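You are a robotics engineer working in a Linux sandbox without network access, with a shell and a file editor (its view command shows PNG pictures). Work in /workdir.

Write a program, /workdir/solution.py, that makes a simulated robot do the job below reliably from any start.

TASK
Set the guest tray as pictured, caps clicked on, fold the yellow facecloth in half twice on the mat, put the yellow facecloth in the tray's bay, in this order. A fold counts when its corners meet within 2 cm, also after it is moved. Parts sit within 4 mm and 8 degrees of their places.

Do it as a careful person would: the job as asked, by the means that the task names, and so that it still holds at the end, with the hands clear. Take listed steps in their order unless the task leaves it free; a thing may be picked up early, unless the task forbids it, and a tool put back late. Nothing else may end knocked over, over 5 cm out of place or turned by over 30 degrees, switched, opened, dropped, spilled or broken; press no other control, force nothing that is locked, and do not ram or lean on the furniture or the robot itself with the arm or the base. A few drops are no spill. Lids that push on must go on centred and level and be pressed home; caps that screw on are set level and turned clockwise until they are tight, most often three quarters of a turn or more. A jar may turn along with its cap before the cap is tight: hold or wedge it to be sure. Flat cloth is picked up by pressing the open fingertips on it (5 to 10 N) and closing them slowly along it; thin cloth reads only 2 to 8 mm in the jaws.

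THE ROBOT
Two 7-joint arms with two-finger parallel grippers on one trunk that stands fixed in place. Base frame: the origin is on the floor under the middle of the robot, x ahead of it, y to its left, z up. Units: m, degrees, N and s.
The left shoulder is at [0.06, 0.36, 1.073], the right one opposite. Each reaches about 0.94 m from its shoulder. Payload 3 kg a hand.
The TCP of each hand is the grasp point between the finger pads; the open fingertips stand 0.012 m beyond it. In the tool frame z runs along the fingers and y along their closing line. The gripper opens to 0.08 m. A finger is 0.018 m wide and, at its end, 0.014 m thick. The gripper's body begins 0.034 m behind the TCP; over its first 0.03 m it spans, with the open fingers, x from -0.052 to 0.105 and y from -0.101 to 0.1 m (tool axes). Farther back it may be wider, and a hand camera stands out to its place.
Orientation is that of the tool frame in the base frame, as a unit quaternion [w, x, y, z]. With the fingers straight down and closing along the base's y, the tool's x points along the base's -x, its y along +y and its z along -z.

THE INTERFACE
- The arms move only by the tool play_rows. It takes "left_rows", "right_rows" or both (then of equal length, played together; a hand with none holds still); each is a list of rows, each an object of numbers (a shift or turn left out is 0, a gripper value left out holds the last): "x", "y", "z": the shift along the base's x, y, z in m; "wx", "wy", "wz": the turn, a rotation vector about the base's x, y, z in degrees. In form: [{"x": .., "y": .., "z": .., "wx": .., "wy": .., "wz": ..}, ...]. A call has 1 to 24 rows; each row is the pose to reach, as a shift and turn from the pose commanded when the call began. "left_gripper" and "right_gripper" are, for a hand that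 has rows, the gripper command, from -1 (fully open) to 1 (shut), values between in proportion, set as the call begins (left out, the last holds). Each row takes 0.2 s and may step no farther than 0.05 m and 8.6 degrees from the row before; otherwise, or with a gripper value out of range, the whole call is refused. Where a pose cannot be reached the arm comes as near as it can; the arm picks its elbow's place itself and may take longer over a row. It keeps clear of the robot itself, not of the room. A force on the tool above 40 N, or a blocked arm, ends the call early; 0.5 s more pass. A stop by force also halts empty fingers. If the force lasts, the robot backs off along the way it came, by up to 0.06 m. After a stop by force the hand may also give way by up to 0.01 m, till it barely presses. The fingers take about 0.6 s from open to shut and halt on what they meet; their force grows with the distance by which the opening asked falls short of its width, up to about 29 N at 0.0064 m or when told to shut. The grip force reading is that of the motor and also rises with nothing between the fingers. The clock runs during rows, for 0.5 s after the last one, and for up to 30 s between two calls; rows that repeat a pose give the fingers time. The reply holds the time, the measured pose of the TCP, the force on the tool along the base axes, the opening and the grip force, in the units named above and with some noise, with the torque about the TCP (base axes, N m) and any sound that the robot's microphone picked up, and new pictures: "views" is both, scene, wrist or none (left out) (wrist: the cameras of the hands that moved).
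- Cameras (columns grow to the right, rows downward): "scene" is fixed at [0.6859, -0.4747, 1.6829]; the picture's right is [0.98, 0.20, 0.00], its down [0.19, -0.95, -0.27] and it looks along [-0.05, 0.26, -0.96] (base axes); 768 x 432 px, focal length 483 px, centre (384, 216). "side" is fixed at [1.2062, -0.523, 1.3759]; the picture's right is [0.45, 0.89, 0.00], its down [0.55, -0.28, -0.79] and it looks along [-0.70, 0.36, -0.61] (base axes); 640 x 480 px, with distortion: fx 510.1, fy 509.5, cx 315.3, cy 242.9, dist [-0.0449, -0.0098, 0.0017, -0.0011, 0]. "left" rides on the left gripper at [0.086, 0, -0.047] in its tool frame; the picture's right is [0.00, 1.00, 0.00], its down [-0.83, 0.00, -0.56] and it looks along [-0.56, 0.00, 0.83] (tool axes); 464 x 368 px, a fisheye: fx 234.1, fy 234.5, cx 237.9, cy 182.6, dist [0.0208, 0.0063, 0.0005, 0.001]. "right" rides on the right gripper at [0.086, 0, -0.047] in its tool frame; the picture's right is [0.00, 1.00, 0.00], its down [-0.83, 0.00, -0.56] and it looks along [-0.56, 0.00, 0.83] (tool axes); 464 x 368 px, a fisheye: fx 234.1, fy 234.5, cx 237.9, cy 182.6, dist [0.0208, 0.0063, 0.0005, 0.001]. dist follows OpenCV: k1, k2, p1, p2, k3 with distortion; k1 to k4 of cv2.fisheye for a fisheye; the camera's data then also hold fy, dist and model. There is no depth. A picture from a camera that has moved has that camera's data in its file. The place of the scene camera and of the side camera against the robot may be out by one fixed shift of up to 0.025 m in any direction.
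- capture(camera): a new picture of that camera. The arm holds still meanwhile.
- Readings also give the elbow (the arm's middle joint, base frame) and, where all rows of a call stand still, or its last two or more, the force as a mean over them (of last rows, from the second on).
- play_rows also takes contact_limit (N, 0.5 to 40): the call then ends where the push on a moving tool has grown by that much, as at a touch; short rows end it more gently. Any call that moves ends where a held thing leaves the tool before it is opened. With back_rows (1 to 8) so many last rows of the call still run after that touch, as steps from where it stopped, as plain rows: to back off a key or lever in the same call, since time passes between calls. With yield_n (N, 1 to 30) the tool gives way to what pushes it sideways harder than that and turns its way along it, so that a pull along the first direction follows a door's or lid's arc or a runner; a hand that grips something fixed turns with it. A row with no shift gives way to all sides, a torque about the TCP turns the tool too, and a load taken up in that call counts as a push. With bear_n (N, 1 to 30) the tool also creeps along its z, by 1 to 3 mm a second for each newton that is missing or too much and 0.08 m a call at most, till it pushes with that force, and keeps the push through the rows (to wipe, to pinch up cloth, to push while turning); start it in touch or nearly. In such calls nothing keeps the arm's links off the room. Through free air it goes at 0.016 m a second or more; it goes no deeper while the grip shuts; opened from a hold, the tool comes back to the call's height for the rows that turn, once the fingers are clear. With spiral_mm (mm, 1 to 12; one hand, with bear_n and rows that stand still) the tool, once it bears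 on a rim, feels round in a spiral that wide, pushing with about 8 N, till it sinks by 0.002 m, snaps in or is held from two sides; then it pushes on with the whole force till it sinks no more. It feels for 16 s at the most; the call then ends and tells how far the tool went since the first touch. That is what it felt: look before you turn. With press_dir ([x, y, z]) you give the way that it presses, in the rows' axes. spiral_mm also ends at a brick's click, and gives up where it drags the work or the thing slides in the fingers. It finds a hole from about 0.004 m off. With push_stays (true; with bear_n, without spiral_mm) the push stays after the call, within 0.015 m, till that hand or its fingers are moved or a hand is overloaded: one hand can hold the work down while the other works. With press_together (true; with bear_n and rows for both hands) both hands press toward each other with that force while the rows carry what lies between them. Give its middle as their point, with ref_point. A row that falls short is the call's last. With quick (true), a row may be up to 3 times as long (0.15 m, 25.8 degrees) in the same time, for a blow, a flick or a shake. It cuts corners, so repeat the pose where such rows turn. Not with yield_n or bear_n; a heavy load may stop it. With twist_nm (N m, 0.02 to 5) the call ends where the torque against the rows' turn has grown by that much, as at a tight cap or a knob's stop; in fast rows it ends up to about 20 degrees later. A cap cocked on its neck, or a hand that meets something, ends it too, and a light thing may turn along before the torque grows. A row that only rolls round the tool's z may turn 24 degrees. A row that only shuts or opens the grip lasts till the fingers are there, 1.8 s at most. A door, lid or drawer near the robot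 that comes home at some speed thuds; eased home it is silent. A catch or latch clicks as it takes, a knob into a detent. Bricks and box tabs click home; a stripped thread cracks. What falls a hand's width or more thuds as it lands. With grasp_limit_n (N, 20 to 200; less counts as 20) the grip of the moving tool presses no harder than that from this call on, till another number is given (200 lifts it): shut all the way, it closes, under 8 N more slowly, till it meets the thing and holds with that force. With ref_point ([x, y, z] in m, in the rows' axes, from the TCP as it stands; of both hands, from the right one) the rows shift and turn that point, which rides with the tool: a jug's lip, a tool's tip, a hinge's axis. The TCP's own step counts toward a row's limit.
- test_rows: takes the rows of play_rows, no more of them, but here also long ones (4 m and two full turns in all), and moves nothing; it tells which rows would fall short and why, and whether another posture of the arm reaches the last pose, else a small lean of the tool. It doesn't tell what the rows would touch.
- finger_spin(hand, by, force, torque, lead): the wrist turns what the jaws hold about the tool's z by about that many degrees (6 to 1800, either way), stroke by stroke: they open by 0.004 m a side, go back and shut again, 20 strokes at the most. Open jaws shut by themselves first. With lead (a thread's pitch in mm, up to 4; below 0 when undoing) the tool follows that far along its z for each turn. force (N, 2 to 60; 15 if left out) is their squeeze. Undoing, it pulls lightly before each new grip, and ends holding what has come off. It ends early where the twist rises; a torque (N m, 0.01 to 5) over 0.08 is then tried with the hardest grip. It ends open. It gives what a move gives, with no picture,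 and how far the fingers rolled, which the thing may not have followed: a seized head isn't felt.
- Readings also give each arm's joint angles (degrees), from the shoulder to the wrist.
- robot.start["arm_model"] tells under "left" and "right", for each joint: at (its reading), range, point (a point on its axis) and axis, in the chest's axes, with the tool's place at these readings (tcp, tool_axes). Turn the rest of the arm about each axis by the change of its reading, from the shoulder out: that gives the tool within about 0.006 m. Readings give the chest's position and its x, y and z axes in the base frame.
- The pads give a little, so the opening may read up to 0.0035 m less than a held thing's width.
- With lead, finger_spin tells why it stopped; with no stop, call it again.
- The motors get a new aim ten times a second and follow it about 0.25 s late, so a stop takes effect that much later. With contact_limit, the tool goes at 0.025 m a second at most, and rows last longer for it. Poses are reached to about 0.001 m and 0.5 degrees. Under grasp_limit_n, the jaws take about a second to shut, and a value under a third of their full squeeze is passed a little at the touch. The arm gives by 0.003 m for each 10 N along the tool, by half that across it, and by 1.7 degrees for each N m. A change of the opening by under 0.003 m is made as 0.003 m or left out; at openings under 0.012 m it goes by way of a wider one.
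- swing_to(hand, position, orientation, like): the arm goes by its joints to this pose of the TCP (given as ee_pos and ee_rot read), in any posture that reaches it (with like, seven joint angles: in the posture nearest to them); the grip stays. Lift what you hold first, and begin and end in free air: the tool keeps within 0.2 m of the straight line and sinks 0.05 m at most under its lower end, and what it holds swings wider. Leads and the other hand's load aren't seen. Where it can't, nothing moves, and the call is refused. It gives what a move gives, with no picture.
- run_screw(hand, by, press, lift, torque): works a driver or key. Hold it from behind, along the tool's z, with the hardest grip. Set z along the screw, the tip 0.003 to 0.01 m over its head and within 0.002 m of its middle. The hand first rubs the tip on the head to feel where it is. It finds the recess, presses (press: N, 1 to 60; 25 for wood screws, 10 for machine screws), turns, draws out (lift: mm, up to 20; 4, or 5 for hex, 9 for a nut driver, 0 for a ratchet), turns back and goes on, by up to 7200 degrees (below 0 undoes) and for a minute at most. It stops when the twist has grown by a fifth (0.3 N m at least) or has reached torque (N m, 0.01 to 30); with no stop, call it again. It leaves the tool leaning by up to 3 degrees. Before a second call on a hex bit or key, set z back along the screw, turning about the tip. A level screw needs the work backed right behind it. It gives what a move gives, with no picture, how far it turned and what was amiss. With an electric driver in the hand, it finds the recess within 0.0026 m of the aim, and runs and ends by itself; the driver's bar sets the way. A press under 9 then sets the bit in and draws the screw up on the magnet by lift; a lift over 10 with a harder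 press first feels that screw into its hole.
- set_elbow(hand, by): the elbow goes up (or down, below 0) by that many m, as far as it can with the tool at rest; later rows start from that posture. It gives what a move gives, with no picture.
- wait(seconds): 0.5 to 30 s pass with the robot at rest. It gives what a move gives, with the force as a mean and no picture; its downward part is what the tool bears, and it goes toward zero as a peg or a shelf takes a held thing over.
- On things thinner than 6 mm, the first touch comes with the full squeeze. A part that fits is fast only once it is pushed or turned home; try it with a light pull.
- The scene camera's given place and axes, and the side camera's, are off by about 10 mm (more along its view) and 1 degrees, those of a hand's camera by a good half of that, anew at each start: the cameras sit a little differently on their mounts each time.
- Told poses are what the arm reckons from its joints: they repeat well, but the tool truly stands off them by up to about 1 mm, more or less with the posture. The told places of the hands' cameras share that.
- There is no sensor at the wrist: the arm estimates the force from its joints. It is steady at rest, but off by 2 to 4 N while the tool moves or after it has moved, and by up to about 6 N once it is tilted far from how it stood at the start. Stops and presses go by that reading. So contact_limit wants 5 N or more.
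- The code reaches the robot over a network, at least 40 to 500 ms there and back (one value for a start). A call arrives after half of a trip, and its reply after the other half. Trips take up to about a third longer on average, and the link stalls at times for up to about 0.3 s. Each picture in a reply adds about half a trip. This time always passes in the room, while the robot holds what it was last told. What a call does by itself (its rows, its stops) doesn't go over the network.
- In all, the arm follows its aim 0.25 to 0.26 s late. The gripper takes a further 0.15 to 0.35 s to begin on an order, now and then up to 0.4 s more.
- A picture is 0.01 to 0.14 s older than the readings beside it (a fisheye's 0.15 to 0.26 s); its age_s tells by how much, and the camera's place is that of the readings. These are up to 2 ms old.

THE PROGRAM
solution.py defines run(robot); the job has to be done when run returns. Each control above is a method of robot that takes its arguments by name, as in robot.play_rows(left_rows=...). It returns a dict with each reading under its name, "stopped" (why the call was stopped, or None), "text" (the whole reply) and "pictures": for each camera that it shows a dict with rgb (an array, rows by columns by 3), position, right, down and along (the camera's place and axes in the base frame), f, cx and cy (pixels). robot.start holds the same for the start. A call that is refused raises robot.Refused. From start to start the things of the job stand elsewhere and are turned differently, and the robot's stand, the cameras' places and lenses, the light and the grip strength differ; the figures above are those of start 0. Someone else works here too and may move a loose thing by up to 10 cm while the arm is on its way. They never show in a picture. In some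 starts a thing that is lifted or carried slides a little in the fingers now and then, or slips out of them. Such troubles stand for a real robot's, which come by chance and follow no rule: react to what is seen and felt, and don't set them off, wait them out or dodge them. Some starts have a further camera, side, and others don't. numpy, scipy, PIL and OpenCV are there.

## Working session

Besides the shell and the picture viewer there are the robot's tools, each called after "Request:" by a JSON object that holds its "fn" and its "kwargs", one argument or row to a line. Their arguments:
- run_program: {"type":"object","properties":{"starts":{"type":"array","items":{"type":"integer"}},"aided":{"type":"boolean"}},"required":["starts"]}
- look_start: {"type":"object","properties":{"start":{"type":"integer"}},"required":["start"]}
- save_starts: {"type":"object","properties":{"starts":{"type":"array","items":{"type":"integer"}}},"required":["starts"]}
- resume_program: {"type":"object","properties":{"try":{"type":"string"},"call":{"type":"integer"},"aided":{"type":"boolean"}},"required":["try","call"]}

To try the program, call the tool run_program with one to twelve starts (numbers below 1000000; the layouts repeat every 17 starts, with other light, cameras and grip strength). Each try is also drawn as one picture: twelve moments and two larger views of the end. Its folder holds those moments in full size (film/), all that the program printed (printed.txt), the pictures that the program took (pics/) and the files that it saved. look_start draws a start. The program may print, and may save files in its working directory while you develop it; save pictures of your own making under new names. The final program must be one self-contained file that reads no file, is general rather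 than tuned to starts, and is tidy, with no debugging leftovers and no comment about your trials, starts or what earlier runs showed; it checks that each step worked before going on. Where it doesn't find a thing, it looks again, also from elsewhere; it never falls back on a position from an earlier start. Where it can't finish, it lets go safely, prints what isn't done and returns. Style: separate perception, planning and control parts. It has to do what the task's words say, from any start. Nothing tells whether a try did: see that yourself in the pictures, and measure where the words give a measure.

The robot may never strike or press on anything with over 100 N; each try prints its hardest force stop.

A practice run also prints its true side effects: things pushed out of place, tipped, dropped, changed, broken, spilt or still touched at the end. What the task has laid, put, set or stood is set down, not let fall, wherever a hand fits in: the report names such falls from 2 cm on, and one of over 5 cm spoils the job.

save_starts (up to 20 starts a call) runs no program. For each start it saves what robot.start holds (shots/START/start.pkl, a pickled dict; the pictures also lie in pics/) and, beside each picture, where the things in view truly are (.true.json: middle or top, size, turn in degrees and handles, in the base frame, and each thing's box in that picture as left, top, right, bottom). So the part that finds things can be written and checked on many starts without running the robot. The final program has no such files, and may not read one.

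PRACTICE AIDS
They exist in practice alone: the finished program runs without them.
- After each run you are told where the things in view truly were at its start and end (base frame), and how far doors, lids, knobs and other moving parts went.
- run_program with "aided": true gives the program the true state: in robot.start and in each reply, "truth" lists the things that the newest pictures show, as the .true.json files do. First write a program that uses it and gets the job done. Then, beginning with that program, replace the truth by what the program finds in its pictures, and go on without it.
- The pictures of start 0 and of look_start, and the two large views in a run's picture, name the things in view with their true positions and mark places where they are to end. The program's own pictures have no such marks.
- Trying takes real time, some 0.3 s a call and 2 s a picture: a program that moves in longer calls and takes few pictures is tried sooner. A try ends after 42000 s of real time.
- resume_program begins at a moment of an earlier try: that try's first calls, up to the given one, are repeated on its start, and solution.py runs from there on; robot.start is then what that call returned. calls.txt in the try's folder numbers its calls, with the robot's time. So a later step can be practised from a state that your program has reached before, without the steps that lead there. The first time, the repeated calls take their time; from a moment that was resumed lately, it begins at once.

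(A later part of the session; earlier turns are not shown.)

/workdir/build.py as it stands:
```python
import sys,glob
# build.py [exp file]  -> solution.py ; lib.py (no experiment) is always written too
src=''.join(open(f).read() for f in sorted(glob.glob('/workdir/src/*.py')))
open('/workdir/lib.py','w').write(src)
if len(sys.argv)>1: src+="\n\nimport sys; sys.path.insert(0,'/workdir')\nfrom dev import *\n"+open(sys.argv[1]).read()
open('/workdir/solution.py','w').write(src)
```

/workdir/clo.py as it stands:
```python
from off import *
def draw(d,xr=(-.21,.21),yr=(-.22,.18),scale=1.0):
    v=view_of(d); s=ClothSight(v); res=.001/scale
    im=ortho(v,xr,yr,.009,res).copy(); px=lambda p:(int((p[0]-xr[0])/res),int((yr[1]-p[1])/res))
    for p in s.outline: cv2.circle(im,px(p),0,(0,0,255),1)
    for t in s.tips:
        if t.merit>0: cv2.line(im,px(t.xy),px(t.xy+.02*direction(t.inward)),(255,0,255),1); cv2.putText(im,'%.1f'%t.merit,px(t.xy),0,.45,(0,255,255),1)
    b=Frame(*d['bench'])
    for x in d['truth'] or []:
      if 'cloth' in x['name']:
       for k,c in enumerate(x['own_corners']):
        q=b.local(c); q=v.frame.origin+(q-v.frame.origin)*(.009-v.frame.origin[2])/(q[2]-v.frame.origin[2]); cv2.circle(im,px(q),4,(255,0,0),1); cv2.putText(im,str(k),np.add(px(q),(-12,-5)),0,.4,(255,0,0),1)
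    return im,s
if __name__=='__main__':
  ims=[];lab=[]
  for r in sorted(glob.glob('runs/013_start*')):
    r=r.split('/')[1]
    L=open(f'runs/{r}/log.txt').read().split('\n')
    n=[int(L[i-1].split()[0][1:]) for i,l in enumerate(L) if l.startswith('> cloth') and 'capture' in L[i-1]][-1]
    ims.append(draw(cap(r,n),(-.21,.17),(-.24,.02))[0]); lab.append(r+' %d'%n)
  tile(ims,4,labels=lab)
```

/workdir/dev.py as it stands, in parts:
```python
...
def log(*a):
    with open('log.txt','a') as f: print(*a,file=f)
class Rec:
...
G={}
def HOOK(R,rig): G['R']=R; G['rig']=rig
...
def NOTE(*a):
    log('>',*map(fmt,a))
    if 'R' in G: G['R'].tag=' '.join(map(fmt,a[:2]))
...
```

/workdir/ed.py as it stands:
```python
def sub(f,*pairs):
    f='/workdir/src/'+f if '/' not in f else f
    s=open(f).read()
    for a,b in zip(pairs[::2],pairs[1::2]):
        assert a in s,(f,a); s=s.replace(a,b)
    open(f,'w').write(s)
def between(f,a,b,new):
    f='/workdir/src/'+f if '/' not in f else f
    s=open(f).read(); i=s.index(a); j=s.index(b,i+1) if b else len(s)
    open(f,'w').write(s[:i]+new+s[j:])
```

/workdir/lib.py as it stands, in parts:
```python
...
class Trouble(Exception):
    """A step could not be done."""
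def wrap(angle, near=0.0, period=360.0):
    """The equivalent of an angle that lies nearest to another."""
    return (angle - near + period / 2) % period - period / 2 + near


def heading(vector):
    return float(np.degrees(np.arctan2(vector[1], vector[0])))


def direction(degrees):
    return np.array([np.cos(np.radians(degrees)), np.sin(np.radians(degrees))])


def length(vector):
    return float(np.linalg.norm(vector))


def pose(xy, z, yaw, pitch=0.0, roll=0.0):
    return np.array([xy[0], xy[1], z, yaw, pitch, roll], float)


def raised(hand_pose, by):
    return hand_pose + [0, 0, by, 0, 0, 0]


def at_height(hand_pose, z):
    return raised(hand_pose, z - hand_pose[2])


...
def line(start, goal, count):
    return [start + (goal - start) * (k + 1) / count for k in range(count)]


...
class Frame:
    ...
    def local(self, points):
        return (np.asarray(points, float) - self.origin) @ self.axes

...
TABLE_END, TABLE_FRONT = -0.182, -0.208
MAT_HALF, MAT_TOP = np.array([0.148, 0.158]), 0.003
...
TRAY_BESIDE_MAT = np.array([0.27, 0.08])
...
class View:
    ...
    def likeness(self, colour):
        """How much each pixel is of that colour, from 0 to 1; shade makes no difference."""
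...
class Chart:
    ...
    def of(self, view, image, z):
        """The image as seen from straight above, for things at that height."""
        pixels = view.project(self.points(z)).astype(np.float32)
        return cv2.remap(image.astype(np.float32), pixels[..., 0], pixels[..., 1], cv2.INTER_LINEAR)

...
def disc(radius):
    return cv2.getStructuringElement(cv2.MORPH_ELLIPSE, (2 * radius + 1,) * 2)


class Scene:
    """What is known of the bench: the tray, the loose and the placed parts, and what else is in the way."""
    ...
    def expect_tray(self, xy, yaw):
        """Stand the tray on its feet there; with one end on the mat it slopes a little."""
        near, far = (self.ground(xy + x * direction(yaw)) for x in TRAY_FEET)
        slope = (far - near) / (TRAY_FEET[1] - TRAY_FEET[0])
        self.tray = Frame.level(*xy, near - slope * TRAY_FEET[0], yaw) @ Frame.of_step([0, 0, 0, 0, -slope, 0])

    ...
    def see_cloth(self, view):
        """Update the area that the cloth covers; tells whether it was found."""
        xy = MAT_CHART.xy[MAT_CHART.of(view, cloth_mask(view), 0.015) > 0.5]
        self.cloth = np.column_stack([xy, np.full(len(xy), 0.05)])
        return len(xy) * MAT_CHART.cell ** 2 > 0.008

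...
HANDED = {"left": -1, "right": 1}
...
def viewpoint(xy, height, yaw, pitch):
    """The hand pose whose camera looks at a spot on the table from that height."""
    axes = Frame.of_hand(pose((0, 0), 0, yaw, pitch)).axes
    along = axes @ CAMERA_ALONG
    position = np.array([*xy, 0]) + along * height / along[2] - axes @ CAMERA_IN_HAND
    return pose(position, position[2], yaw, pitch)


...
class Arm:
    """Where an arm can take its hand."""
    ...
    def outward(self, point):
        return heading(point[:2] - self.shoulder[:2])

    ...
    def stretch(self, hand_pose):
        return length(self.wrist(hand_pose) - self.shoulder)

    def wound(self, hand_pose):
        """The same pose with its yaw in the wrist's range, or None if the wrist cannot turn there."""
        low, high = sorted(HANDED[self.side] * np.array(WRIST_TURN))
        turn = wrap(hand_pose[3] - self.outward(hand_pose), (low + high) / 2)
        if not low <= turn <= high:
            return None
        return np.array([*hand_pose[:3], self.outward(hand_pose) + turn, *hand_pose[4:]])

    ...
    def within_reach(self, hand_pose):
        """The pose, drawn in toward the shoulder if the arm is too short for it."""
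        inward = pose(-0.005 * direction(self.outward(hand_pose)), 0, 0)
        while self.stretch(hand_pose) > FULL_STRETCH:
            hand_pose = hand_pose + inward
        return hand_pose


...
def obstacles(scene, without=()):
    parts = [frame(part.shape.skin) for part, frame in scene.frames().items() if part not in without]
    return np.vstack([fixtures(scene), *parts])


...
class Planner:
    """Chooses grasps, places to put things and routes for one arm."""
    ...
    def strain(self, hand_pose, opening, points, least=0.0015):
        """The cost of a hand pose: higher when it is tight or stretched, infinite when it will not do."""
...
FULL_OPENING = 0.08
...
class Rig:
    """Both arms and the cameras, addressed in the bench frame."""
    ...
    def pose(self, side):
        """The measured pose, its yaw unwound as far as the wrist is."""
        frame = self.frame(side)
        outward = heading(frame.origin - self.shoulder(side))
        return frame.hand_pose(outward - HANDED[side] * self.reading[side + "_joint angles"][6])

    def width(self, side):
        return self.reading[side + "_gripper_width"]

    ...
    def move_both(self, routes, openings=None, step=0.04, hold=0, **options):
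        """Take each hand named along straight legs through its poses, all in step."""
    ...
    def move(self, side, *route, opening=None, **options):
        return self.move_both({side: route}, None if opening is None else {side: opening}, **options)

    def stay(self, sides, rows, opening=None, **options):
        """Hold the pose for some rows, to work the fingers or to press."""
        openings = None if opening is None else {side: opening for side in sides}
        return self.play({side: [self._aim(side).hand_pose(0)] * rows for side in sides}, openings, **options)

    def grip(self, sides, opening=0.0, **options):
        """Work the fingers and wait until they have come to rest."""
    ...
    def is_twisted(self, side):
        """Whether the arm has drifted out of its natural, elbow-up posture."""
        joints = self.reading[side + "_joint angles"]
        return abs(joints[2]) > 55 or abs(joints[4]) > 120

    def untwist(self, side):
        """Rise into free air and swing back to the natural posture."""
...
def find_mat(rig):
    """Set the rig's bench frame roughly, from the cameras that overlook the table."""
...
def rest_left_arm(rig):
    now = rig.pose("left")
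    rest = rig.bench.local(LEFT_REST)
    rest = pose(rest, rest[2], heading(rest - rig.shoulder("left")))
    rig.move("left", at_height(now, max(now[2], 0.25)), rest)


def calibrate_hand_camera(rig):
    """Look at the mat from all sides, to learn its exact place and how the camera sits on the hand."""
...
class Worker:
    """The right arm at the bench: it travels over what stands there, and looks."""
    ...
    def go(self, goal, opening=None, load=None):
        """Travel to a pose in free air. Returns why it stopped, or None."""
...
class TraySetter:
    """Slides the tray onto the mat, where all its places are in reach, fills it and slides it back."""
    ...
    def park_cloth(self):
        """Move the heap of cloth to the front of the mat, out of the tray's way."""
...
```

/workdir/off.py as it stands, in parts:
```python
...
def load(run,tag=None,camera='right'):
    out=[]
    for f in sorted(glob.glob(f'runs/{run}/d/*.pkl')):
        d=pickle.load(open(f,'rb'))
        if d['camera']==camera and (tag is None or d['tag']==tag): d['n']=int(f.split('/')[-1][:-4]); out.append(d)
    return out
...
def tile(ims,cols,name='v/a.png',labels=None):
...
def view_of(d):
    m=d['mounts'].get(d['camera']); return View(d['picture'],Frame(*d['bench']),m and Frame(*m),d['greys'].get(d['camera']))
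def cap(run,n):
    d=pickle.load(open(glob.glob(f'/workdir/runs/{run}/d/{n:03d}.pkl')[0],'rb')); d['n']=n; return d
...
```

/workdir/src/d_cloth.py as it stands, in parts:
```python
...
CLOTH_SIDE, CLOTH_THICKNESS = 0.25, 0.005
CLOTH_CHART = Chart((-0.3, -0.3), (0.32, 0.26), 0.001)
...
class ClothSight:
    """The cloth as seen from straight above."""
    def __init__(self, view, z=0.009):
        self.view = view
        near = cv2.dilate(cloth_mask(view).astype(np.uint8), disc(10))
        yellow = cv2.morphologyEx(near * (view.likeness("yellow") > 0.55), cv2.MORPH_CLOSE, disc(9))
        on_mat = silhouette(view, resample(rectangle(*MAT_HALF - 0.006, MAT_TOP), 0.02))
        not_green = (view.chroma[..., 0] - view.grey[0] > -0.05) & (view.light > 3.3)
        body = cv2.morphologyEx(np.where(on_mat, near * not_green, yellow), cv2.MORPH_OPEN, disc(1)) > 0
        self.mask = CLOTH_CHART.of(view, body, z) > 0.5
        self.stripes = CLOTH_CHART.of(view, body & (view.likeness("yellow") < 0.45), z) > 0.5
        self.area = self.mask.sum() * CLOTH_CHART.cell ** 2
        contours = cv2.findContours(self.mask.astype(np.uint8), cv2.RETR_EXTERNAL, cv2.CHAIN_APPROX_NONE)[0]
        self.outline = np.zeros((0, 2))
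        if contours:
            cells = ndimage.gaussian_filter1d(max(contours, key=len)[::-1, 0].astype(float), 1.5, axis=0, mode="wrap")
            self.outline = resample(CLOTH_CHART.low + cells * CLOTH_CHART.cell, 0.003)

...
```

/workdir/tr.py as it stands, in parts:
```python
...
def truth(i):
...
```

View /workdir/v/a.png

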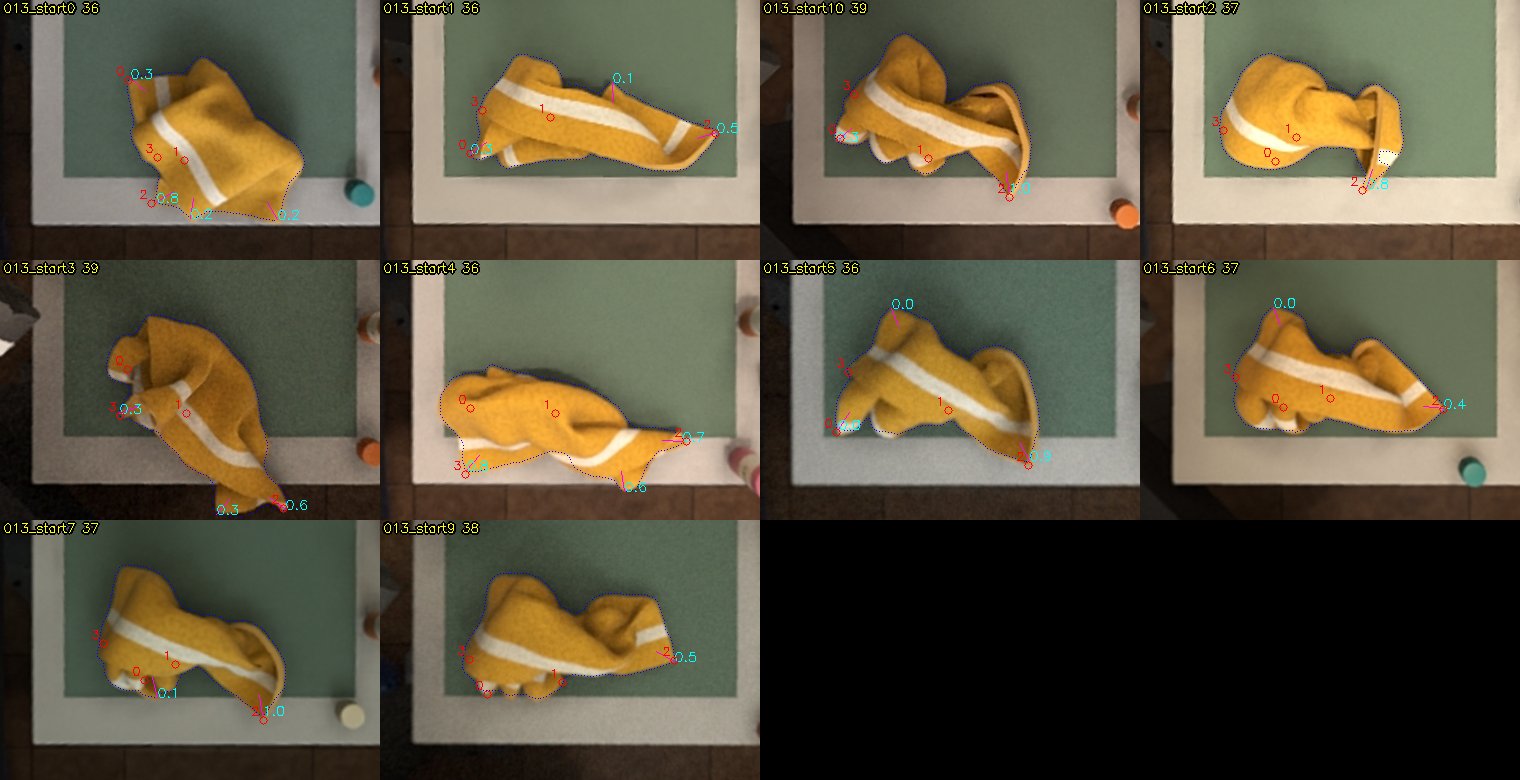

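```bash
cd /workdir && python - <<'E'
from ed import *
sub('d_cloth.py','''        self.stripes = CLOTH_CHART.of(view, body & (view.likeness("yellow") < 0.45), z) > 0.5
''','''        pale = cv2.morphologyEx((body & (view.likeness("yellow") < 0.45)).astype(np.uint8), cv2.MORPH_OPEN, disc(2))
        self.stripes = CLOTH_CHART.of(view, pale, z) > 0.5
''')
E
cat > src/e_plan2.py <<'E'


# ======================================================================================
# Planning: the cloth
# ======================================================================================

PINCH_INSET, PINCH_OPENING, PINCH_HEIGHT = 0.021, 0.04, 0.016
LEAST_SPAN, EDGE_SPAN = 0.145, 0.24
SPREAD_MIDDLE = np.array([0.0, -0.02])


def bar(xy, z, course, span, lean=0.0):
    """Both hands side by side with their cameras outward; course is the heading from the right to the left one."""
    half = span / 2 * direction(course)
    return {"left": pose(xy + half, z, course - 180, 0, lean), "right": pose(xy - half, z, course, 0, -lean)}


def distance_to_segment(point, start, end):
    share = np.clip((point - start) @ (end - start) / length(end - start) ** 2, 0, 1)
    return length(start + share * (end - start) - point)


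class ClothPlanner:
    """Chooses where the hands pinch the cloth."""

    def __init__(self, scene, arms):
        self.scene, self.arms = scene, arms
        self.chance = np.random.default_rng(0)

    def pinch(self, side, xy, yaw, opening=PINCH_OPENING):
        """The cost and the pose of a pinch at that spot, leaning if the room or the reach asks for it."""
        planner, points = Planner(self.scene, self.arms[side]), obstacles(self.scene)
        for lean in ((0, 0), (-12, 0), (12, 0), (-24, 0)):
            hand_pose = pose(xy, PINCH_HEIGHT, yaw, *lean)
            cost = planner.strain(hand_pose, opening, points, 0.005)
            if np.isfinite(cost) and abs(self.arms[side].wound(hand_pose)[3] - yaw) < 1:
                return (cost + abs(lean[0]) / 6) / 10, hand_pose
        return np.inf, None

    def pinch_both(self, first, second):
        """The cost and the poses of pinching two spots, one with each hand, without crossing the arms."""
        choices = []
        for left, right in ((first, second), (second, first)):
            room = min(distance_to_segment(left, self.arms["right"].shoulder[:2], right),
                       distance_to_segment(right, self.arms["left"].shoulder[:2], left))
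            course = wrap(heading(left - right), 100)
            pinches = {"left": self.pinch("left", left, course - 180), "right": self.pinch("right", right, course)}
            cost = sum(cost for cost, _ in pinches.values()) + 5 * max(0.17 - room, 0) if room > 0.125 else np.inf
            choices.append((cost, {side: hand_pose for side, (_, hand_pose) in pinches.items()}))
        return min(choices, key=lambda choice: choice[0])

    def spots(self, sight, doubt):
        """Spots just inside the cloth's tips that have the table under them, as (merit, xy)."""
        cells = CLOTH_CHART.xy[cv2.erode(sight.mask.astype(np.uint8), disc(7)) > 0]
        cells = cells[np.all(cells > np.array([TABLE_END, TABLE_FRONT]) + 0.025, axis=1) & (cells[:, 0] < MAT_HALF[0] + 0.005)]
        spots = []
        for tip in sight.tips if len(cells) else []:
            wanted = tip.xy + PINCH_INSET * direction(tip.inward)
            xy = cells[np.argmin(np.linalg.norm(cells - wanted, axis=1))]
            spots.append((tip.merit - 20 * length(xy - wanted) + doubt * self.chance.normal(), xy))
        return sorted(spots, key=lambda spot: -spot[0])

    def opening_grip(self, sight, doubt):
        """The pinches most likely to open the cloth up: two corners of one edge if such show, else one tip."""
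        spots = self.spots(sight, doubt)[:7]
        choices = []
        for k, (merit, xy) in enumerate(spots):
            for other_merit, other in spots[:k]:
                if (span := length(xy - other)) > LEAST_SPAN:
                    cost, poses = self.pinch_both(xy, other)
                    choices.append((cost - merit - other_merit + 30 * max(span - EDGE_SPAN, 0), poses))
            for yaw in (45, 90, 135):
                cost, hand_pose = self.pinch("right", xy, yaw)
                choices.append((cost - merit + 0.6, {"right": hand_pose}))
        cost, poses = min(choices, key=lambda choice: choice[0], default=(np.inf, None))
        if not np.isfinite(cost):
            raise Trouble("the cloth lies where it cannot be pinched")
        return poses
E
cat > src/i_cloth.py <<'E'


# ======================================================================================
# The job: spreading and folding the cloth
# ======================================================================================

PINCH_PRESS, EMPTY_WIDTH = 8, 0.0015


class Folder:
    """Opens the heap of cloth out on the mat, folds it twice and lays it in the bay."""

    def __init__(self, worker):
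        self.worker, self.rig, self.scene = worker, worker.rig, worker.scene
        self.arms = {side: Arm(self.rig.shoulder(side), side) for side in HANDED}
        self.planner = ClothPlanner(self.scene, self.arms)

    def withdraw_left(self):
        shoulder = self.arms["left"].shoulder[:2]
        now = self.rig.pose("left")
        away = pose(0.3 * shoulder / length(shoulder), 0.28, heading(-shoulder) - 45)
        if length(now[:2]) < 0.28:
            self.rig.move("left", at_height(now, max(now[2], 0.15)), away)
        if self.rig.is_twisted("left"):
            self.rig.untwist("left")

    def look(self):
        """The cloth from straight above the mat."""
        self.withdraw_left()
        for middle, turn, height in (((0, -0.02), 50, 0.35), ((0.1, -0.05), 0, 0.42), ((-0.05, -0.1), 110, 0.42)):
            yaw = self.worker.arm.outward(np.array(middle)) + turn
            self.worker.go(self.worker.arm.within_reach(viewpoint(middle + height / 4 * direction(yaw), height, yaw, -20)), FULL_OPENING)
            view = self.worker.look()
            if self.scene.see_cloth(view):
                return ClothSight(view)
        raise Trouble("the cloth was not found")

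    def pinch(self, poses, height, opening=PINCH_OPENING):
        """Press the open fingertips on the cloth from that height and shut them. Returns the hands that hold it."""
        for side in sorted(poses, reverse=True):
            over = at_height(poses[side], 0.12)
            self.rig.move(side, at_height(over, max(self.rig.pose(side)[2] - 0.08, 0.12)), over, opening=opening)
        self.rig.move_both({side: [at_height(poses[side], height)] for side in poses}, step=0.025)
        self.rig.stay(poses, 7 + int((height - 0.02) / 0.005), bear_n=PINCH_PRESS)
        self.rig.stay(poses, 7, 0.0, bear_n=PINCH_PRESS)
        self.rig.stay(poses, 2)
        NOTE("pinched", *[(side, self.rig.width(side), round(self.rig.pose(side)[2], 4)) for side in poses])
        return self.holding(poses)

    def holding(self, sides):
        return [side for side in sides if self.rig.width(side) > EMPTY_WIDTH]

    def release(self, sides, opening=PINCH_OPENING):
        self.rig.grip(sides, opening)
        self.rig.move_both({side: [raised(self.rig.pose(side), 0.03), raised(self.rig.pose(side), 0.11)] for side in sides}, step=0.03)

    def spread(self):
        """Hang the cloth up and lay it down again until it lies flat. Returns how it is seen then."""
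        for attempt in range(12):
            NOTE("look", attempt)
            sight = self.look()
            CLOTH("sight", sight)
            if sight.area > 0.95 * CLOTH_SIDE ** 2:
                return sight
            poses = self.planner.opening_grip(sight, 0.04 * attempt)
            NOTE("grip", *[(side, p.round(3).tolist()) for side, p in poses.items()])
            holding = self.pinch(poses, 0.05)
            if len(holding) == 2:
                self.lay_by_both()
            else:
                if empty := [side for side in poses if side not in holding]:
                    self.release(empty)
                if holding:
                    self.lay_by_one(*holding)
        raise Trouble("the cloth would not lie flat")

    def lay_by_both(self):
        """Hang the cloth from both hands, draw it taut between them and lay it down across the mat."""
        left, right = self.rig.pose("left"), self.rig.pose("right")
        middle, course = (left + right)[:2] / 2, wrap(heading(left - right), 100)
        span = np.clip(0.88 * length((left - right)[:2]), LEAST_SPAN - 0.01, EDGE_SPAN - 0.03)
        top, end = SPREAD_MIDDLE + [0.18, 0], SPREAD_MIDDLE - [0.11, 0]
        lift = [bar(middle, 0.2, course, span)]
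        lift += [bar(middle + (top - middle) * k, 0.2 + 0.11 * k ** 0.5, course + (90 - course) * k, span, 22 * k) for k in (0.25, 0.5, 0.75, 1)]
        self.follow(lift)
        taut = self.follow([bar(top, 0.31, 90, EDGE_SPAN + 0.01, 22)], step=0.005, contact_limit=5)
        span = length((self.rig.pose("left") - self.rig.pose("right"))[:2]) - 0.006
        NOTE("span", span, taut)
        self.follow([bar(top, 0.31, 90, span, 22), bar(end, 0.032, 90, span)], step=0.025)
        self.release(HANDED)

    def follow(self, stations, **options):
        return self.rig.move_both({side: [station[side] for station in stations] for side in HANDED}, **options)

    def lay_by_one(self, side):
        """Hang the cloth from one hand and draw it out across the mat, so that a corner trails."""
        now = self.rig.pose(side)
        if side == "left":
            self.worker.go(pose(self.worker.arm.shoulder[:2] + 0.42 * direction(self.worker.arm.outward(np.zeros(2)) - 45), 0.25, self.worker.pose[3]))
        else:
            self.withdraw_left()
        top = self.arms[side].within_reach(pose((0.15, -0.14), 0.38, now[3]))
        self.rig.move(side, at_height(now, 0.22), top)
        self.rig.move(side, pose((-0.125, 0.115), 0.032, now[3]), step=0.025)
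        self.release([side])
E
cat >> dev.py <<'E'
def CLOTH(what,sight=None):
    R=G['R']; b=G['rig'].bench; t=R.truth.get('yellow facecloth')
    s='> CLOTH '+what+(' area %.2f'%(sight.area/.0625) if sight else '')
    if t: s+=' true %s open %s'%(np.round(b.local(t['own_corners'])*1000).astype(int).tolist(),t['lies_open'])
    log(s)
E
cat > exp/spread1.py <<'E'
def run(robot):
    R=Rec(robot); rig=Rig(R); HOOK(R,rig)
    find_mat(rig); rest_left_arm(rig); calibrate_hand_camera(rig)
    w=Worker(rig); t=TraySetter(w); f=Folder(w)
    try:
        w.scene.expect_tray(TRAY_BESIDE_MAT,0)
        t.park_cloth()
        f.spread()
    except Trouble as e: log('TROUBLE',e); print(e)
E
python build.py exp/spread1.py && cat > /tmp/t31.py <<'E'
from off import *
import time
SH={'A':((-.355,.524),(-.355,-.196)),'C':((-.355,.424),(-.355,-.296)),'D':((-.627,.06),(-.117,-.449)),'E':((-.627,-.039),(-.117,-.548))}
sc=Scene(); sc.expect_tray(TRAY_BESIDE_MAT,0)
for r in sorted(glob.glob('runs/013_start*'))[:5]:
    r=r.split('/')[1]
    L=open(f'runs/{r}/log.txt').read().split('\n')
    n=[int(L[i-1].split()[0][1:]) for i,l in enumerate(L) if l.startswith('> cloth') and 'capture' in L[i-1]][-1]
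    s=ClothSight(view_of(cap(r,n)))
    for k in 'AE':
        arms={h:Arm(np.array([*p,.333]),h) for h,p in zip(('left','right'),SH[k])}
        t=time.time(); print(r,k,{a:b.round(2).tolist() for a,b in ClothPlanner(sc,arms).opening_grip(s,0).items()},round(time.time()-t,2))
for k in SH:
    arms={h:Arm(np.array([*p,.333]),h) for h,p in zip(('left','right'),SH[k])}
    print(k,[round(arms[h].stretch(p),3) for h,p in bar(SPREAD_MIDDLE+[.18,0],.31,90,.24,22).items()],[round(arms[h].stretch(p),3) for h,p in bar(SPREAD_MIDDLE+[-.11,0],.03,90,.24,0).items()])
E
PYTHONPATH=. python /tmp/t31.py
```

```text
Traceback (most recent call last):
  File "/tmp/t31.py", line 1, in <module>
    from off import *
  File "/workdir/off.py", line 2, in <module>
    import glob,pickle,numpy as np,cv2,importlib,sys
ModuleNotFoundError: No module named 'cv2'
```

```bash
cd /workdir && echo '#!/bin/bash
cd /workdir; PYTHONPATH=/workdir:$PYTHONPATH exec python "$@"' > py && chmod +x py && ./py /tmp/t31.py
```

```text
013_start0 A {'right': [-0.04, -0.17, 0.02, 45.0, 0.0, 0.0]} 0.02
013_start0 E {'left': [-0.06, -0.07, 0.02, -42.27, 0.0, 0.0], 'right': [0.06, -0.18, 0.02, 137.73, 0.0, 0.0]} 0.02
013_start1 A {'left': [0.11, -0.12, 0.02, -179.17, 0.0, 0.0], 'right': [-0.1, -0.12, 0.02, 0.83, 0.0, 0.0]} 0.04
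013_start1 E {'left': [-0.1, -0.12, 0.02, 0.83, 0.0, 0.0], 'right': [0.11, -0.12, 0.02, 180.83, 0.0, 0.0]} 0.04
013_start10 A {'left': [-0.06, -0.03, 0.02, -49.48, 0.0, 0.0], 'right': [0.04, -0.15, 0.02, 130.52, 0.0, 0.0]} 0.02
013_start10 E {'left': [-0.12, -0.11, 0.02, -15.6, 0.0, 0.0], 'right': [0.04, -0.15, 0.02, 164.4, 0.0, 0.0]} 0.02
013_start2 A {'right': [0.02, -0.15, 0.02, 45.0, 0.0, 0.0]} 0.02
013_start2 E {'right': [0.02, -0.15, 0.02, 135.0, 0.0, 0.0]} 0.02
013_start3 A {'right': [-0.07, -0.13, 0.02, 45.0, 0.0, 0.0]} 0.03
013_start3 E {'right': [-0.07, -0.13, 0.02, 135.0, 0.0, 0.0]} 0.02
A [0.558, 0.403] [0.413, 0.189]
C [0.498, 0.424] [0.332, 0.224]
D [0.663, 0.329] [0.441, 0.241]
E [0.675, 0.406] [0.458, 0.334]
```

Request:
{"fn": "run_program", "kwargs": {
  "starts": [0,8,3,9],
  "aided": true
}}

```text
start 0: the program ran to its end; ended at 432 s after 174 calls; force stops 0; side effects: none; picture: runs/014_start0/film.png
truly, at the start (base frame, m): soap dish middle [0.908, -0.235, 0.749], turned -1.0 degrees; soap rest middle [0.868, -0.304, 0.746], turned 9.0 degrees; guest soap middle [0.785, -0.288, 0.749], turned 75.0 degrees; cotton pot middle [0.824, -0.214, 0.763], turned -2.0 degrees; pot lid middle [0.716, -0.33, 0.749], turned -91.0 degrees; shampoo bottle middle [0.661, -0.209, 0.78], turned 4.0 degrees; lotion bottle middle [0.709, -0.258, 0.78], turned 7.0 degrees; shower gel bottle middle [0.71, -0.208, 0.78], turned 11.0 degrees; bath oil bottle middle [0.597, -0.219, 0.78], turned -13.0 degrees; bottle cap middle [0.565, -0.337, 0.748], turned 169.0 degrees; bottle cap middle [0.66, -0.311, 0.748], turned 43.0 degrees; bottle cap middle [0.614, -0.274, 0.748], turned -103.0 degrees; bottle cap middle [0.665, -0.265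, 0.748], turned 0.0 degrees; yellow facecloth middle [0.431, -0.164, 0.771], its own corners [[0.386, -0.255, 0.753], [0.436, -0.189, 0.746], [0.484, -0.079, 0.812], [0.371, -0.232, 0.766]], 22% lying open; mat top [0.415, -0.164, 0.743], turned 0.0 degrees; tray's bay top [0.685, -0.084, 0.748], turned 0.0 degrees
truly, at the end (base frame, m): soap dish middle [0.908, -0.235, 0.749], turned -1.0 degrees; soap rest middle [0.868, -0.304, 0.746], turned 9.0 degrees; guest soap middle [0.785, -0.288, 0.749], turned 75.0 degrees; cotton pot middle [0.824, -0.214, 0.763], turned -2.0 degrees; pot lid middle [0.716, -0.33, 0.749], turned -91.0 degrees; shampoo bottle middle [0.661, -0.209, 0.78], turned 4.0 degrees; lotion bottle middle [0.709, -0.258, 0.78], turned 7.0 degrees; shower gel bottle middle [0.71, -0.208, 0.78], turned 11.0 degrees; bath oil bottle middle [0.6, -0.216, 0.78], turned -14.0 degrees; bottle cap middle [0.565, -0.337, 0.748], turned 169.0 degrees; bottle cap middle [0.66, -0.311, 0.748], turned 43.0 degrees; bottle cap middle [0.614, -0.274, 0.748], turned -103.0 degrees; bottle cap middle [0.665, -0.265, 0.748], turned 0.0 degrees; yellow facecloth middle [0.375, -0.162, 0.748], its own corners [[0.291, -0.324, 0.762], [0.52, -0.237, 0.746], [0.425, 0.002, 0.746], [0.389, -0.091, 0.751]], 76% lying open; mat top [0.415, -0.164, 0.743], turned 0.0 degrees; tray's bay top [0.685, -0.084, 0.748], turned 0.0 degrees
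the cloth would not lie flat

start 8: the program ran to its end; ended at 146 s after 63 calls; force stops 0; side effects: none; picture: runs/014_start8/film.png
truly, at the start (base frame, m): soap dish middle [0.907, -0.134, 0.749], turned -1.0 degrees; soap rest middle [0.908, -0.224, 0.746], turned -84.0 degrees; guest soap middle [0.831, -0.225, 0.749], turned 119.0 degrees; cotton pot middle [0.804, -0.12, 0.763], turned 24.0 degrees; pot lid middle [0.732, -0.173, 0.749], turned 171.0 degrees; shampoo bottle middle [0.645, -0.113, 0.78], turned 8.0 degrees; lotion bottle middle [0.742, -0.108, 0.78], turned 13.0 degrees; shower gel bottle middle [0.741, -0.242, 0.78], turned -7.0 degrees; bath oil bottle middle [0.595, -0.103, 0.78], turned 1.0 degrees; bottle cap middle [0.583, -0.243, 0.748], turned 132.0 degrees; bottle cap middle [0.668, -0.178, 0.748], turned -15.0 degrees; bottle cap middle [0.584, -0.17, 0.748], turned 151.0 degrees; bottle cap middle [0.67, -0.232, 0.748], turned -81.0 degrees; yellow facecloth middle [0.386, -0.041, 0.765], its own corners [[0.3, -0.092, 0.752], [0.378, -0.061, 0.746], [0.521, -0.095, 0.764], [0.295, -0.06, 0.759]], 31% lying open; mat top [0.415, -0.064, 0.743], turned 0.0 degrees; tray's bay top [0.685, 0.016, 0.748], turned 0.0 degrees
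truly, at the end (base frame, m): soap dish middle [0.907, -0.134, 0.749], turned -1.0 degrees; soap rest middle [0.908, -0.224, 0.746], turned -84.0 degrees; guest soap middle [0.831, -0.225, 0.749], turned 119.0 degrees; cotton pot middle [0.804, -0.12, 0.763], turned 24.0 degrees; pot lid middle [0.732, -0.173, 0.749], turned 171.0 degrees; shampoo bottle middle [0.645, -0.113, 0.78], turned 8.0 degrees; lotion bottle middle [0.742, -0.108, 0.78], turned 13.0 degrees; shower gel bottle middle [0.741, -0.242, 0.78], turned -7.0 degrees; bath oil bottle middle [0.595, -0.103, 0.78], turned 1.0 degrees; bottle cap middle [0.583, -0.243, 0.748], turned 132.0 degrees; bottle cap middle [0.668, -0.178, 0.748], turned -15.0 degrees; bottle cap middle [0.584, -0.17, 0.748], turned 151.0 degrees; bottle cap middle [0.67, -0.232, 0.748], turned -81.0 degrees; yellow facecloth middle [0.4, -0.092, 0.747], its own corners [[0.275, -0.21, 0.771], [0.273, 0.03, 0.752], [0.53, 0.031, 0.746], [0.513, -0.225, 0.746]], 93% lying open; mat top [0.415, -0.064, 0.743], turned 0.0 degrees; tray's bay top [0.685, 0.016, 0.748], turned 0.0 degrees

start 3: the program ran to its end; ended at 342 s after 142 calls; force stops 0; side effects: none; picture: runs/014_start3/film.png
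truly, at the start (base frame, m): soap dish middle [0.785, -0.522, 0.749], turned -44.0 degrees; soap rest middle [0.737, -0.594, 0.746], turned -69.0 degrees; guest soap middle [0.668, -0.521, 0.749], turned -111.0 degrees; cotton pot middle [0.701, -0.444, 0.763], turned -42.0 degrees; pot lid middle [0.615, -0.469, 0.749], turned -46.0 degrees; shampoo bottle middle [0.57, -0.332, 0.78], turned -26.0 degrees; lotion bottle middle [0.578, -0.514, 0.78], turned 15.0 degrees; shower gel bottle middle [0.625, -0.381, 0.78], turned 12.0 degrees; bath oil bottle middle [0.543, -0.278, 0.78], turned 112.0 degrees; bottle cap middle [0.546, -0.464, 0.748], turned 38.0 degrees; bottle cap middle [0.556, -0.409, 0.748], turned 10.0 degrees; bottle cap middle [0.523, -0.371, 0.748], turned 15.0 degrees; bottle cap middle [0.453, -0.363, 0.748], turned -175.0 degrees; yellow facecloth middle [0.491, -0.085, 0.767], its own corners [[0.397, -0.123, 0.752], [0.478, -0.105, 0.746], [0.609, -0.163, 0.757], [0.404, -0.081, 0.766]], 29% lying open; mat top [0.46, -0.126, 0.743], turned -45.0 degrees; tray's bay top [0.708, -0.26, 0.748], turned -45.0 degrees
truly, at the end (base frame, m): soap dish middle [0.785, -0.522, 0.749], turned -44.0 degrees; soap rest middle [0.737, -0.594, 0.746], turned -69.0 degrees; guest soap middle [0.668, -0.521, 0.749], turned -111.0 degrees; cotton pot middle [0.701, -0.444, 0.763], turned -42.0 degrees; pot lid middle [0.615, -0.469, 0.749], turned -46.0 degrees; shampoo bottle middle [0.57, -0.332, 0.78], turned -26.0 degrees; lotion bottle middle [0.578, -0.514, 0.78], turned 15.0 degrees; shower gel bottle middle [0.625, -0.381, 0.78], turned 12.0 degrees; bath oil bottle middle [0.543, -0.278, 0.78], turned 112.0 degrees; bottle cap middle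 [0.546, -0.464, 0.748], turned 38.0 degrees; bottle cap middle [0.556, -0.409, 0.748], turned 10.0 degrees; bottle cap middle [0.523, -0.371, 0.748], turned 15.0 degrees; bottle cap middle [0.453, -0.363, 0.748], turned -175.0 degrees; yellow facecloth middle [0.434, -0.093, 0.746], its own corners [[0.257, -0.126, 0.748], [0.463, -0.271, 0.749], [0.613, -0.066, 0.748], [0.402, 0.079, 0.744]], 100% lying open; mat top [0.46, -0.126, 0.743], turned -45.0 degrees; tray's bay top [0.708, -0.26, 0.748], turned -45.0 degrees

start 9: the program ran to its end; ended at 205 s after 91 calls; force stops 0; side effects: none; picture: runs/014_start9/film.png
truly, at the start (base frame, m): soap dish middle [0.819, -0.462, 0.749], turned -41.0 degrees; soap rest middle [0.785, -0.536, 0.746], turned -25.0 degrees; guest soap middle [0.726, -0.433, 0.749], turned 52.0 degrees; cotton pot middle [0.785, -0.378, 0.763], turned -48.0 degrees; pot lid middle [0.67, -0.383, 0.749], turned -51.0 degrees; shampoo bottle middle [0.653, -0.245, 0.78], turned -59.0 degrees; lotion bottle middle [0.612, -0.344, 0.78], turned -114.0 degrees; shower gel bottle middle [0.699, -0.278, 0.78], turned -42.0 degrees; bath oil bottle middle [0.658, -0.312, 0.78], turned -54.0 degrees; bottle cap middle [0.58, -0.289, 0.748], turned -26.0 degrees; bottle cap middle [0.523, -0.321, 0.748], turned -112.0 degrees; bottle cap middle [0.562, -0.364, 0.748], turned -154.0 degrees; bottle cap middle [0.683, -0.472, 0.748], turned 129.0 degrees; yellow facecloth middle [0.478, -0.055, 0.765], its own corners [[0.387, -0.092, 0.755], [0.467, -0.075, 0.746], [0.606, -0.125, 0.758], [0.385, -0.063, 0.759]], 32% lying open; mat top [0.531, -0.056, 0.743], turned -45.0 degrees; tray's bay top [0.778, -0.19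, 0.748], turned -45.0 degrees
truly, at the end (base frame, m): soap dish middle [0.819, -0.462, 0.749], turned -41.0 degrees; soap rest middle [0.785, -0.536, 0.746], turned -25.0 degrees; guest soap middle [0.726, -0.433, 0.749], turned 52.0 degrees; cotton pot middle [0.785, -0.378, 0.763], turned -48.0 degrees; pot lid middle [0.67, -0.383, 0.749], turned -51.0 degrees; shampoo bottle middle [0.653, -0.245, 0.78], turned -59.0 degrees; lotion bottle middle [0.612, -0.344, 0.78], turned -114.0 degrees; shower gel bottle middle [0.699, -0.278, 0.78], turned -42.0 degrees; bath oil bottle middle [0.658, -0.312, 0.78], turned -54.0 degrees; bottle cap middle [0.58, -0.289, 0.748], turned -26.0 degrees; bottle cap middle [0.523, -0.321, 0.748], turned -112.0 degrees; bottle cap middle [0.562, -0.364, 0.748], turned -154.0 degrees; bottle cap middle [0.683, -0.472, 0.748], turned 129.0 degrees; yellow facecloth middle [0.517, -0.063, 0.746], its own corners [[0.494, 0.116, 0.75], [0.339, -0.084, 0.751], [0.539, -0.244, 0.747], [0.695, -0.041, 0.748]], 100% lying open; mat top [0.531, -0.056, 0.743], turned -45.0 degrees; tray's bay top [0.778, -0.19, 0.748], turned -45.0 degrees
```

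```bash
cd /workdir; cat > looks.py <<'E'
"looks.py RUN[_starts] [scale] : montage of cloth looks"
from clo import *
a=sys.argv[1].split('_'); sc=float(sys.argv[2]) if len(sys.argv)>2 else .6
tagp=sys.argv[3] if len(sys.argv)>3 else 'look'
runs=sorted(glob.glob(f'runs/{int(a[0]):03d}_start*')); 
if len(a)>1: runs=[f'runs/{int(a[0]):03d}_start{k}' for k in a[1].split(',')]
ims=[];lab=[];cols=int(1560/(420*sc))
for r in runs:
    r=r.split('/')[1]; L=open(f'runs/{r}/log.txt').read().split('\n')
    for d in load(r):
        if not d['tag'].startswith(tuple(tagp.split(','))): continue
        im,s=draw(d,scale=sc)
        i=[k for k,l in enumerate(L) if l.startswith(' #%d '%d['n'])][0]
        for l in L[i+1:i+5]:
            if l.startswith('> grip'):
                for side,p in eval('['+l[7:].replace(') (','),(')+']'):
                    c=np.array([(p[0]+.21),(.18-p[1])])*1000*sc; e=direction(p[3]+90)*[1,-1]*20*sc
                    cv2.line(im,tuple((c-e).astype(int)),tuple((c+e).astype(int)),(0,0,0) if side=='left' else (0,80,255),2)
        ims.append(im); lab.append(r.split('start')[1]+' '+d['tag']+' %.2f'%(s.area/.0625))
    while len(ims)%cols and len(runs)>1 and len(ims)%cols>cols-2: ims.append(ims[0]*0); lab.append('')
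tile(ims,cols,labels=lab)
E
./py looks.py 14; grep -h -E "^> (pinched|span)|STOP|reach|TROUBLE" runs/014_start{0,3}/log.txt | cut -c1-170 | head -70
```

```text
 #23 n=2 t=50.6 {'contact_limit': 8} r [0.3962, -0.2642, 0.7693] F[1.4, -1.4, 0.5] w9.7 g17 STOP stopped in row 2 (right hand): the force on the tool changed by as much a
> pinched ('right', 0.0, np.float64(0.019))
> pinched ('right', 0.0, np.float64(0.0188))
> pinched ('right', 0.0, np.float64(0.019))
> pinched ('right', 0.0043, np.float64(0.0191))
> pinched ('left', 0.0047, np.float64(0.0153)) ('right', 0.0043, np.float64(0.0262))
 #76 n=11 t=182.9  l [0.2915, -0.0498, 0.9243] F[-1.0, -1.0, -0.9] w4.3 g29 r [0.4899, -0.1193, 0.9355] F[0.2, -1.9, -0.5] w4.3 g28  left hand out of reach, approached as
> span 0.2445 None
 #81 n=18 t=204.8  l [0.3388, -0.0617, 0.8046] F[2.3, -0.8, 0.9] w4.3 g29 r [0.3523, -0.307, 0.8161] F[-0.3, -0.3, 0.1] w4.3 g29  right hand out of reach, approached as f
 #83 n=4 t=208.5  l [0.3374, -0.0625, 0.8334] F[0.4, 1.6, 0.7] w40.2 g0 r [0.3522, -0.3063, 0.8188] F[1.1, 1.1, -0.6] w40.2 g0  right hand out of reach, approached as far
> pinched ('left', 0.0027, np.float64(0.0211)) ('right', 0.0, np.float64(0.019))
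> pinched ('left', 0.0039, np.float64(0.024)) ('right', 0.0039, np.float64(0.0182))
> span 0.2445 None
 #117 n=4 t=302.2  l [0.305, -0.0607, 0.854] F[-0.2, -0.4, -0.9] w39.4 g0 r [0.3071, -0.3068, 0.8277] F[0.5, 0.5, -1.7] w39.8 g0  right hand out of reach, approached as f
 #119 n=3 t=305.6  r [0.3083, -0.3067, 0.8337] F[-0.4, -0.3, -2.2] w39.8 g0  right hand out of reach, approached as far as the arm can: row 1 (row 1: joint 4 at its end (
 #123 n=13 t=316.6 {'right_gripper': 0.0} r [0.3006, -0.305, 0.9336] F[2.5, -1.9, -0.9] w39.8 g0  right hand out of reach, approached as far as the arm can: row 12 (row 1
 #125 n=6 t=321.8  l [0.5023, -0.2284, 0.8506] F[0.5, -0.1, 0.4] w39.4 g0 r [0.3004, -0.3047, 0.9338] F[1.3, -0.9, -0.5] w39.8 g0  right hand out of reach, approached as 
 #126 n=13 t=323.5 {'bear_n': 8} l [0.5016, -0.2286, 0.8358] F[0.6, -0.6, -0.7] w39.4 g0 r [0.3013, -0.3048, 0.9256] F[1.3, 0.0, -2.4] w39.8 g0  right hand out of reach, 
 #127 n=7 t=325.8 {'left_gripper': 1.0, 'right_gripper': 1.0, 'bear_n': 8} l [0.5016, -0.2289, 0.8284] F[0.9, -0.7, 1.1] w0.0 g23 r [0.3025, -0.3045, 0.9213] F[0.5, -0.6,
> pinched ('left', 0.0, np.float64(0.0887)) ('right', 0.0, np.float64(0.1813))
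 #134 n=13 t=344.1 {'right_gripper': 0.0} r [0.3007, -0.3044, 0.9318] F[-0.1, -1.4, 0.0] w40.2 g0  right hand out of reach, approached as far as the arm can: row 12 (row 
 #136 n=6 t=348.9  l [0.502, -0.2275, 0.848] F[0.5, -0.1, 2.1] w40.2 g0 r [0.3006, -0.3042, 0.9318] F[0.3, -1.0, -0.3] w40.2 g0  right hand out of reach, approached as fa
 #137 n=13 t=350.6 {'bear_n': 8} l [0.5019, -0.2275, 0.8414] F[0.9, -0.3, 1.2] w40.2 g0 r [0.3016, -0.3039, 0.925] F[0.6, -1.7, -1.5] w40.2 g0  right hand out of reach, a
 #138 n=7 t=352.6 {'left_gripper': 1.0, 'right_gripper': 1.0, 'bear_n': 8} l [0.5017, -0.2276, 0.8351] F[0.4, 0.7, 2.0] w0.0 g22 r [0.3037, -0.3034, 0.9205] F[-0.1, 0.0, 
> pinched ('left', 0.0, np.float64(0.0951)) ('right', 0.0, np.float64(0.1806))
 #145 n=12 t=368.8 {'right_gripper': 0.0} r [0.3003, -0.3026, 0.9365] F[0.6, -0.4, -0.6] w40.2 g0  right hand out of reach, approached as far as the arm can: row 10 (row 
 #147 n=6 t=373.6  l [0.5023, -0.228, 0.8478] F[1.1, 0.0, 1.3] w40.2 g0 r [0.3007, -0.3023, 0.9296] F[0.9, -1.0, -1.5] w40.2 g0  right hand out of reach, approached as fa
 #148 n=13 t=375.4 {'bear_n': 8} l [0.5017, -0.2274, 0.8378] F[0.5, 0.3, 0.5] w40.2 g0 r [0.302, -0.3023, 0.9208] F[2.7, -0.4, -0.9] w40.2 g0  right hand out of reach, ap
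 #149 n=7 t=377.3 {'left_gripper': 1.0, 'right_gripper': 1.0, 'bear_n': 8} l [0.5023, -0.2272, 0.8309] F[-0.8, -0.3, 1.2] w0.0 g23 r [0.3039, -0.302, 0.9161] F[0.6, -1.1,
> pinched ('left', 0.0, np.float64(0.0909)) ('right', 0.0, np.float64(0.1761))
 #156 n=12 t=393.4 {'right_gripper': 0.0} r [0.3016, -0.3026, 0.9361] F[1.1, -0.4, -1.1] w40.2 g0  right hand out of reach, approached as far as the arm can: row 10 (row 
 #158 n=6 t=398.1  l [0.502, -0.2301, 0.8486] F[1.3, -1.3, -0.1] w40.2 g0 r [0.3014, -0.3022, 0.9287] F[0.9, -0.4, 0.9] w40.2 g0  right hand out of reach, approached as f
 #159 n=13 t=400.0 {'bear_n': 8} l [0.5019, -0.2296, 0.8345] F[0.4, 1.1, 1.7] w40.2 g0 r [0.3024, -0.302, 0.92] F[0.4, 0.3, 0.3] w40.2 g0  right hand out of reach, approa
 #160 n=7 t=401.9 {'left_gripper': 1.0, 'right_gripper': 1.0, 'bear_n': 8} l [0.502, -0.2296, 0.8305] F[0.4, 1.2, 1.3] w0.0 g22 r [0.3041, -0.302, 0.9152] F[0.8, 0.4, -0.
> pinched ('left', 0.0, np.float64(0.0906)) ('right', 0.0, np.float64(0.1752))
 #167 n=8 t=418.8 {'right_gripper': 0.0} r [0.3002, -0.305, 0.9346] F[0.5, 0.7, -0.5] w40.2 g0  right hand out of reach, approached as far as the arm can: row 7 (row 7: t
 #169 n=6 t=422.9  l [0.3067, -0.064, 0.8483] F[0.2, 0.1, -0.4] w40.2 g0 r [0.2997, -0.3046, 0.9349] F[-1.1, -0.2, -1.7] w40.2 g0  right hand out of reach, approached as 
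 #170 n=13 t=424.5 {'bear_n': 8} l [0.3072, -0.0643, 0.8386] F[0.3, 0.1, -0.2] w40.2 g0 r [0.3013, -0.3046, 0.9278] F[1.1, -1.0, 1.0] w40.2 g0  right hand out of reach, a
 #171 n=7 t=426.4 {'left_gripper': 1.0, 'right_gripper': 1.0, 'bear_n': 8} l [0.3069, -0.0645, 0.8336] F[1.7, 0.8, 1.2] w0.0 g22 r [0.3029, -0.3041, 0.9235] F[1.0, 0.5, -
> pinched ('left', 0.0, np.float64(0.0936)) ('right', 0.0, np.float64(0.1835))
TROUBLE the cloth would not lie flat
 #24 n=2 t=47.0 {'contact_limit': 8} r [0.3758, -0.1857, 0.7678] F[0.7, 0.8, 0.2] w9.6 g10 STOP stopped in row 2 (right hand): the force on the tool changed by as much as
> pinched ('left', 0.0068, np.float64(0.025)) ('right', 0.0068, np.float64(0.0194))
 #39 n=11 t=83.1 {'contact_limit': 5} l [0.658, -0.1868, 1.0499] F[1.0, 2.8, 0.4] w5.3 g22 r [0.4895, -0.3537, 1.0503] F[2.0, 0.3, -0.6] w4.3 g22 STOP stopped in row 11 (
> span 0.2312 stopped in row 11 (right hand): the force on the tool changed by as much as was asked; the commanded pose now lies on the row's line, as far along as the to
> pinched ('left', 0.0034, np.float64(0.0197)) ('right', 0.0, np.float64(0.0193))
 #54 n=2 t=121.2  r [0.2768, -0.149, 0.8673] F[0.9, 0.2, -2.1] w40.0 g0  right hand out of reach, approached as far as the arm can: row 1 (row 1: the arm would meet the o
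 #55 n=15 t=122.2  r [0.2768, -0.1491, 0.8673] F[0.7, 0.1, -2.1] w40.0 g0  right hand out of reach, approached as far as the arm can: row 1 (row 1: the arm would meet the
> pinched ('left', 0.0043, np.float64(0.0219)) ('right', 0.0068, np.float64(0.0228))
 #72 n=6 t=169.8 {'contact_limit': 5} l [0.6556, -0.1883, 1.05] F[-0.7, -1.1, 1.1] w2.5 g22 r [0.4909, -0.3526, 1.049] F[2.6, 2.1, -0.5] w5.9 g8 STOP stopped in row 6 (le
> span 0.2266 stopped in row 6 (left hand): the force on the tool changed by as much as was asked; the commanded pose now lies on the row's line, as far along as the tool
 #79 n=13 t=186.6 {'right_gripper': -1.0} r [0.287, -0.1459, 0.9335] F[0.5, 0.4, 0.0] w80.0 g0  right hand out of reach, approached as far as the arm can: row 2 (row 2: t
 #81 n=4 t=188.2 {'right_gripper': 0.0} r [0.2871, -0.1458, 0.9334] F[0.5, 0.5, 0.2] w40.0 g0  right hand out of reach, approached as far as the arm can: row 1 (row 1: th
> pinched ('left', 0.0034, np.float64(0.0229)) ('right', 0.0074, np.float64(0.0214))
 #88 n=8 t=210.4 {'contact_limit': 5} l [0.6525, -0.1923, 1.0479] F[0.9, -0.4, -1.8] w2.8 g22 r [0.4949, -0.3493, 1.0482] F[1.5, -0.2, -0.4] w0.0 g17 STOP stopped in row 
> span 0.2165 stopped in row 7 (right hand): the force on the tool changed by as much as was asked; the commanded pose now lies on the row's line, as far along as the too
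> pinched ('left', 0.005, np.float64(0.0158)) ('right', 0.0043, np.float64(0.0227))
> span 0.2414 None
> pinched ('left', 0.0047, np.float64(0.019)) ('right', 0.0, np.float64(0.0187))
 #121 n=13 t=291.9  l [0.4479, -0.2895, 1.111] F[2.0, 1.4, -0.5] w4.3 g22  left hand out of reach, approached as far as the arm can: row 13 (row 13: the arm would meet th
> pinched ('left', 0.0053, np.float64(0.019)) ('right', 0.0047, np.float64(0.0198))
 #135 n=11 t=326.2 {'contact_limit': 5} l [0.6585, -0.1854, 1.0496] F[-0.3, -1.6, -0.2] w5.0 g22 r [0.4871, -0.3562, 1.0498] F[3.4, 0.5, 0.6] w4.3 g21 STOP stopped in row
> span 0.2360 stopped in row 11 (left hand): the force on the tool changed by as much as was asked; the commanded pose now lies on the row's line, as far along as the too
```

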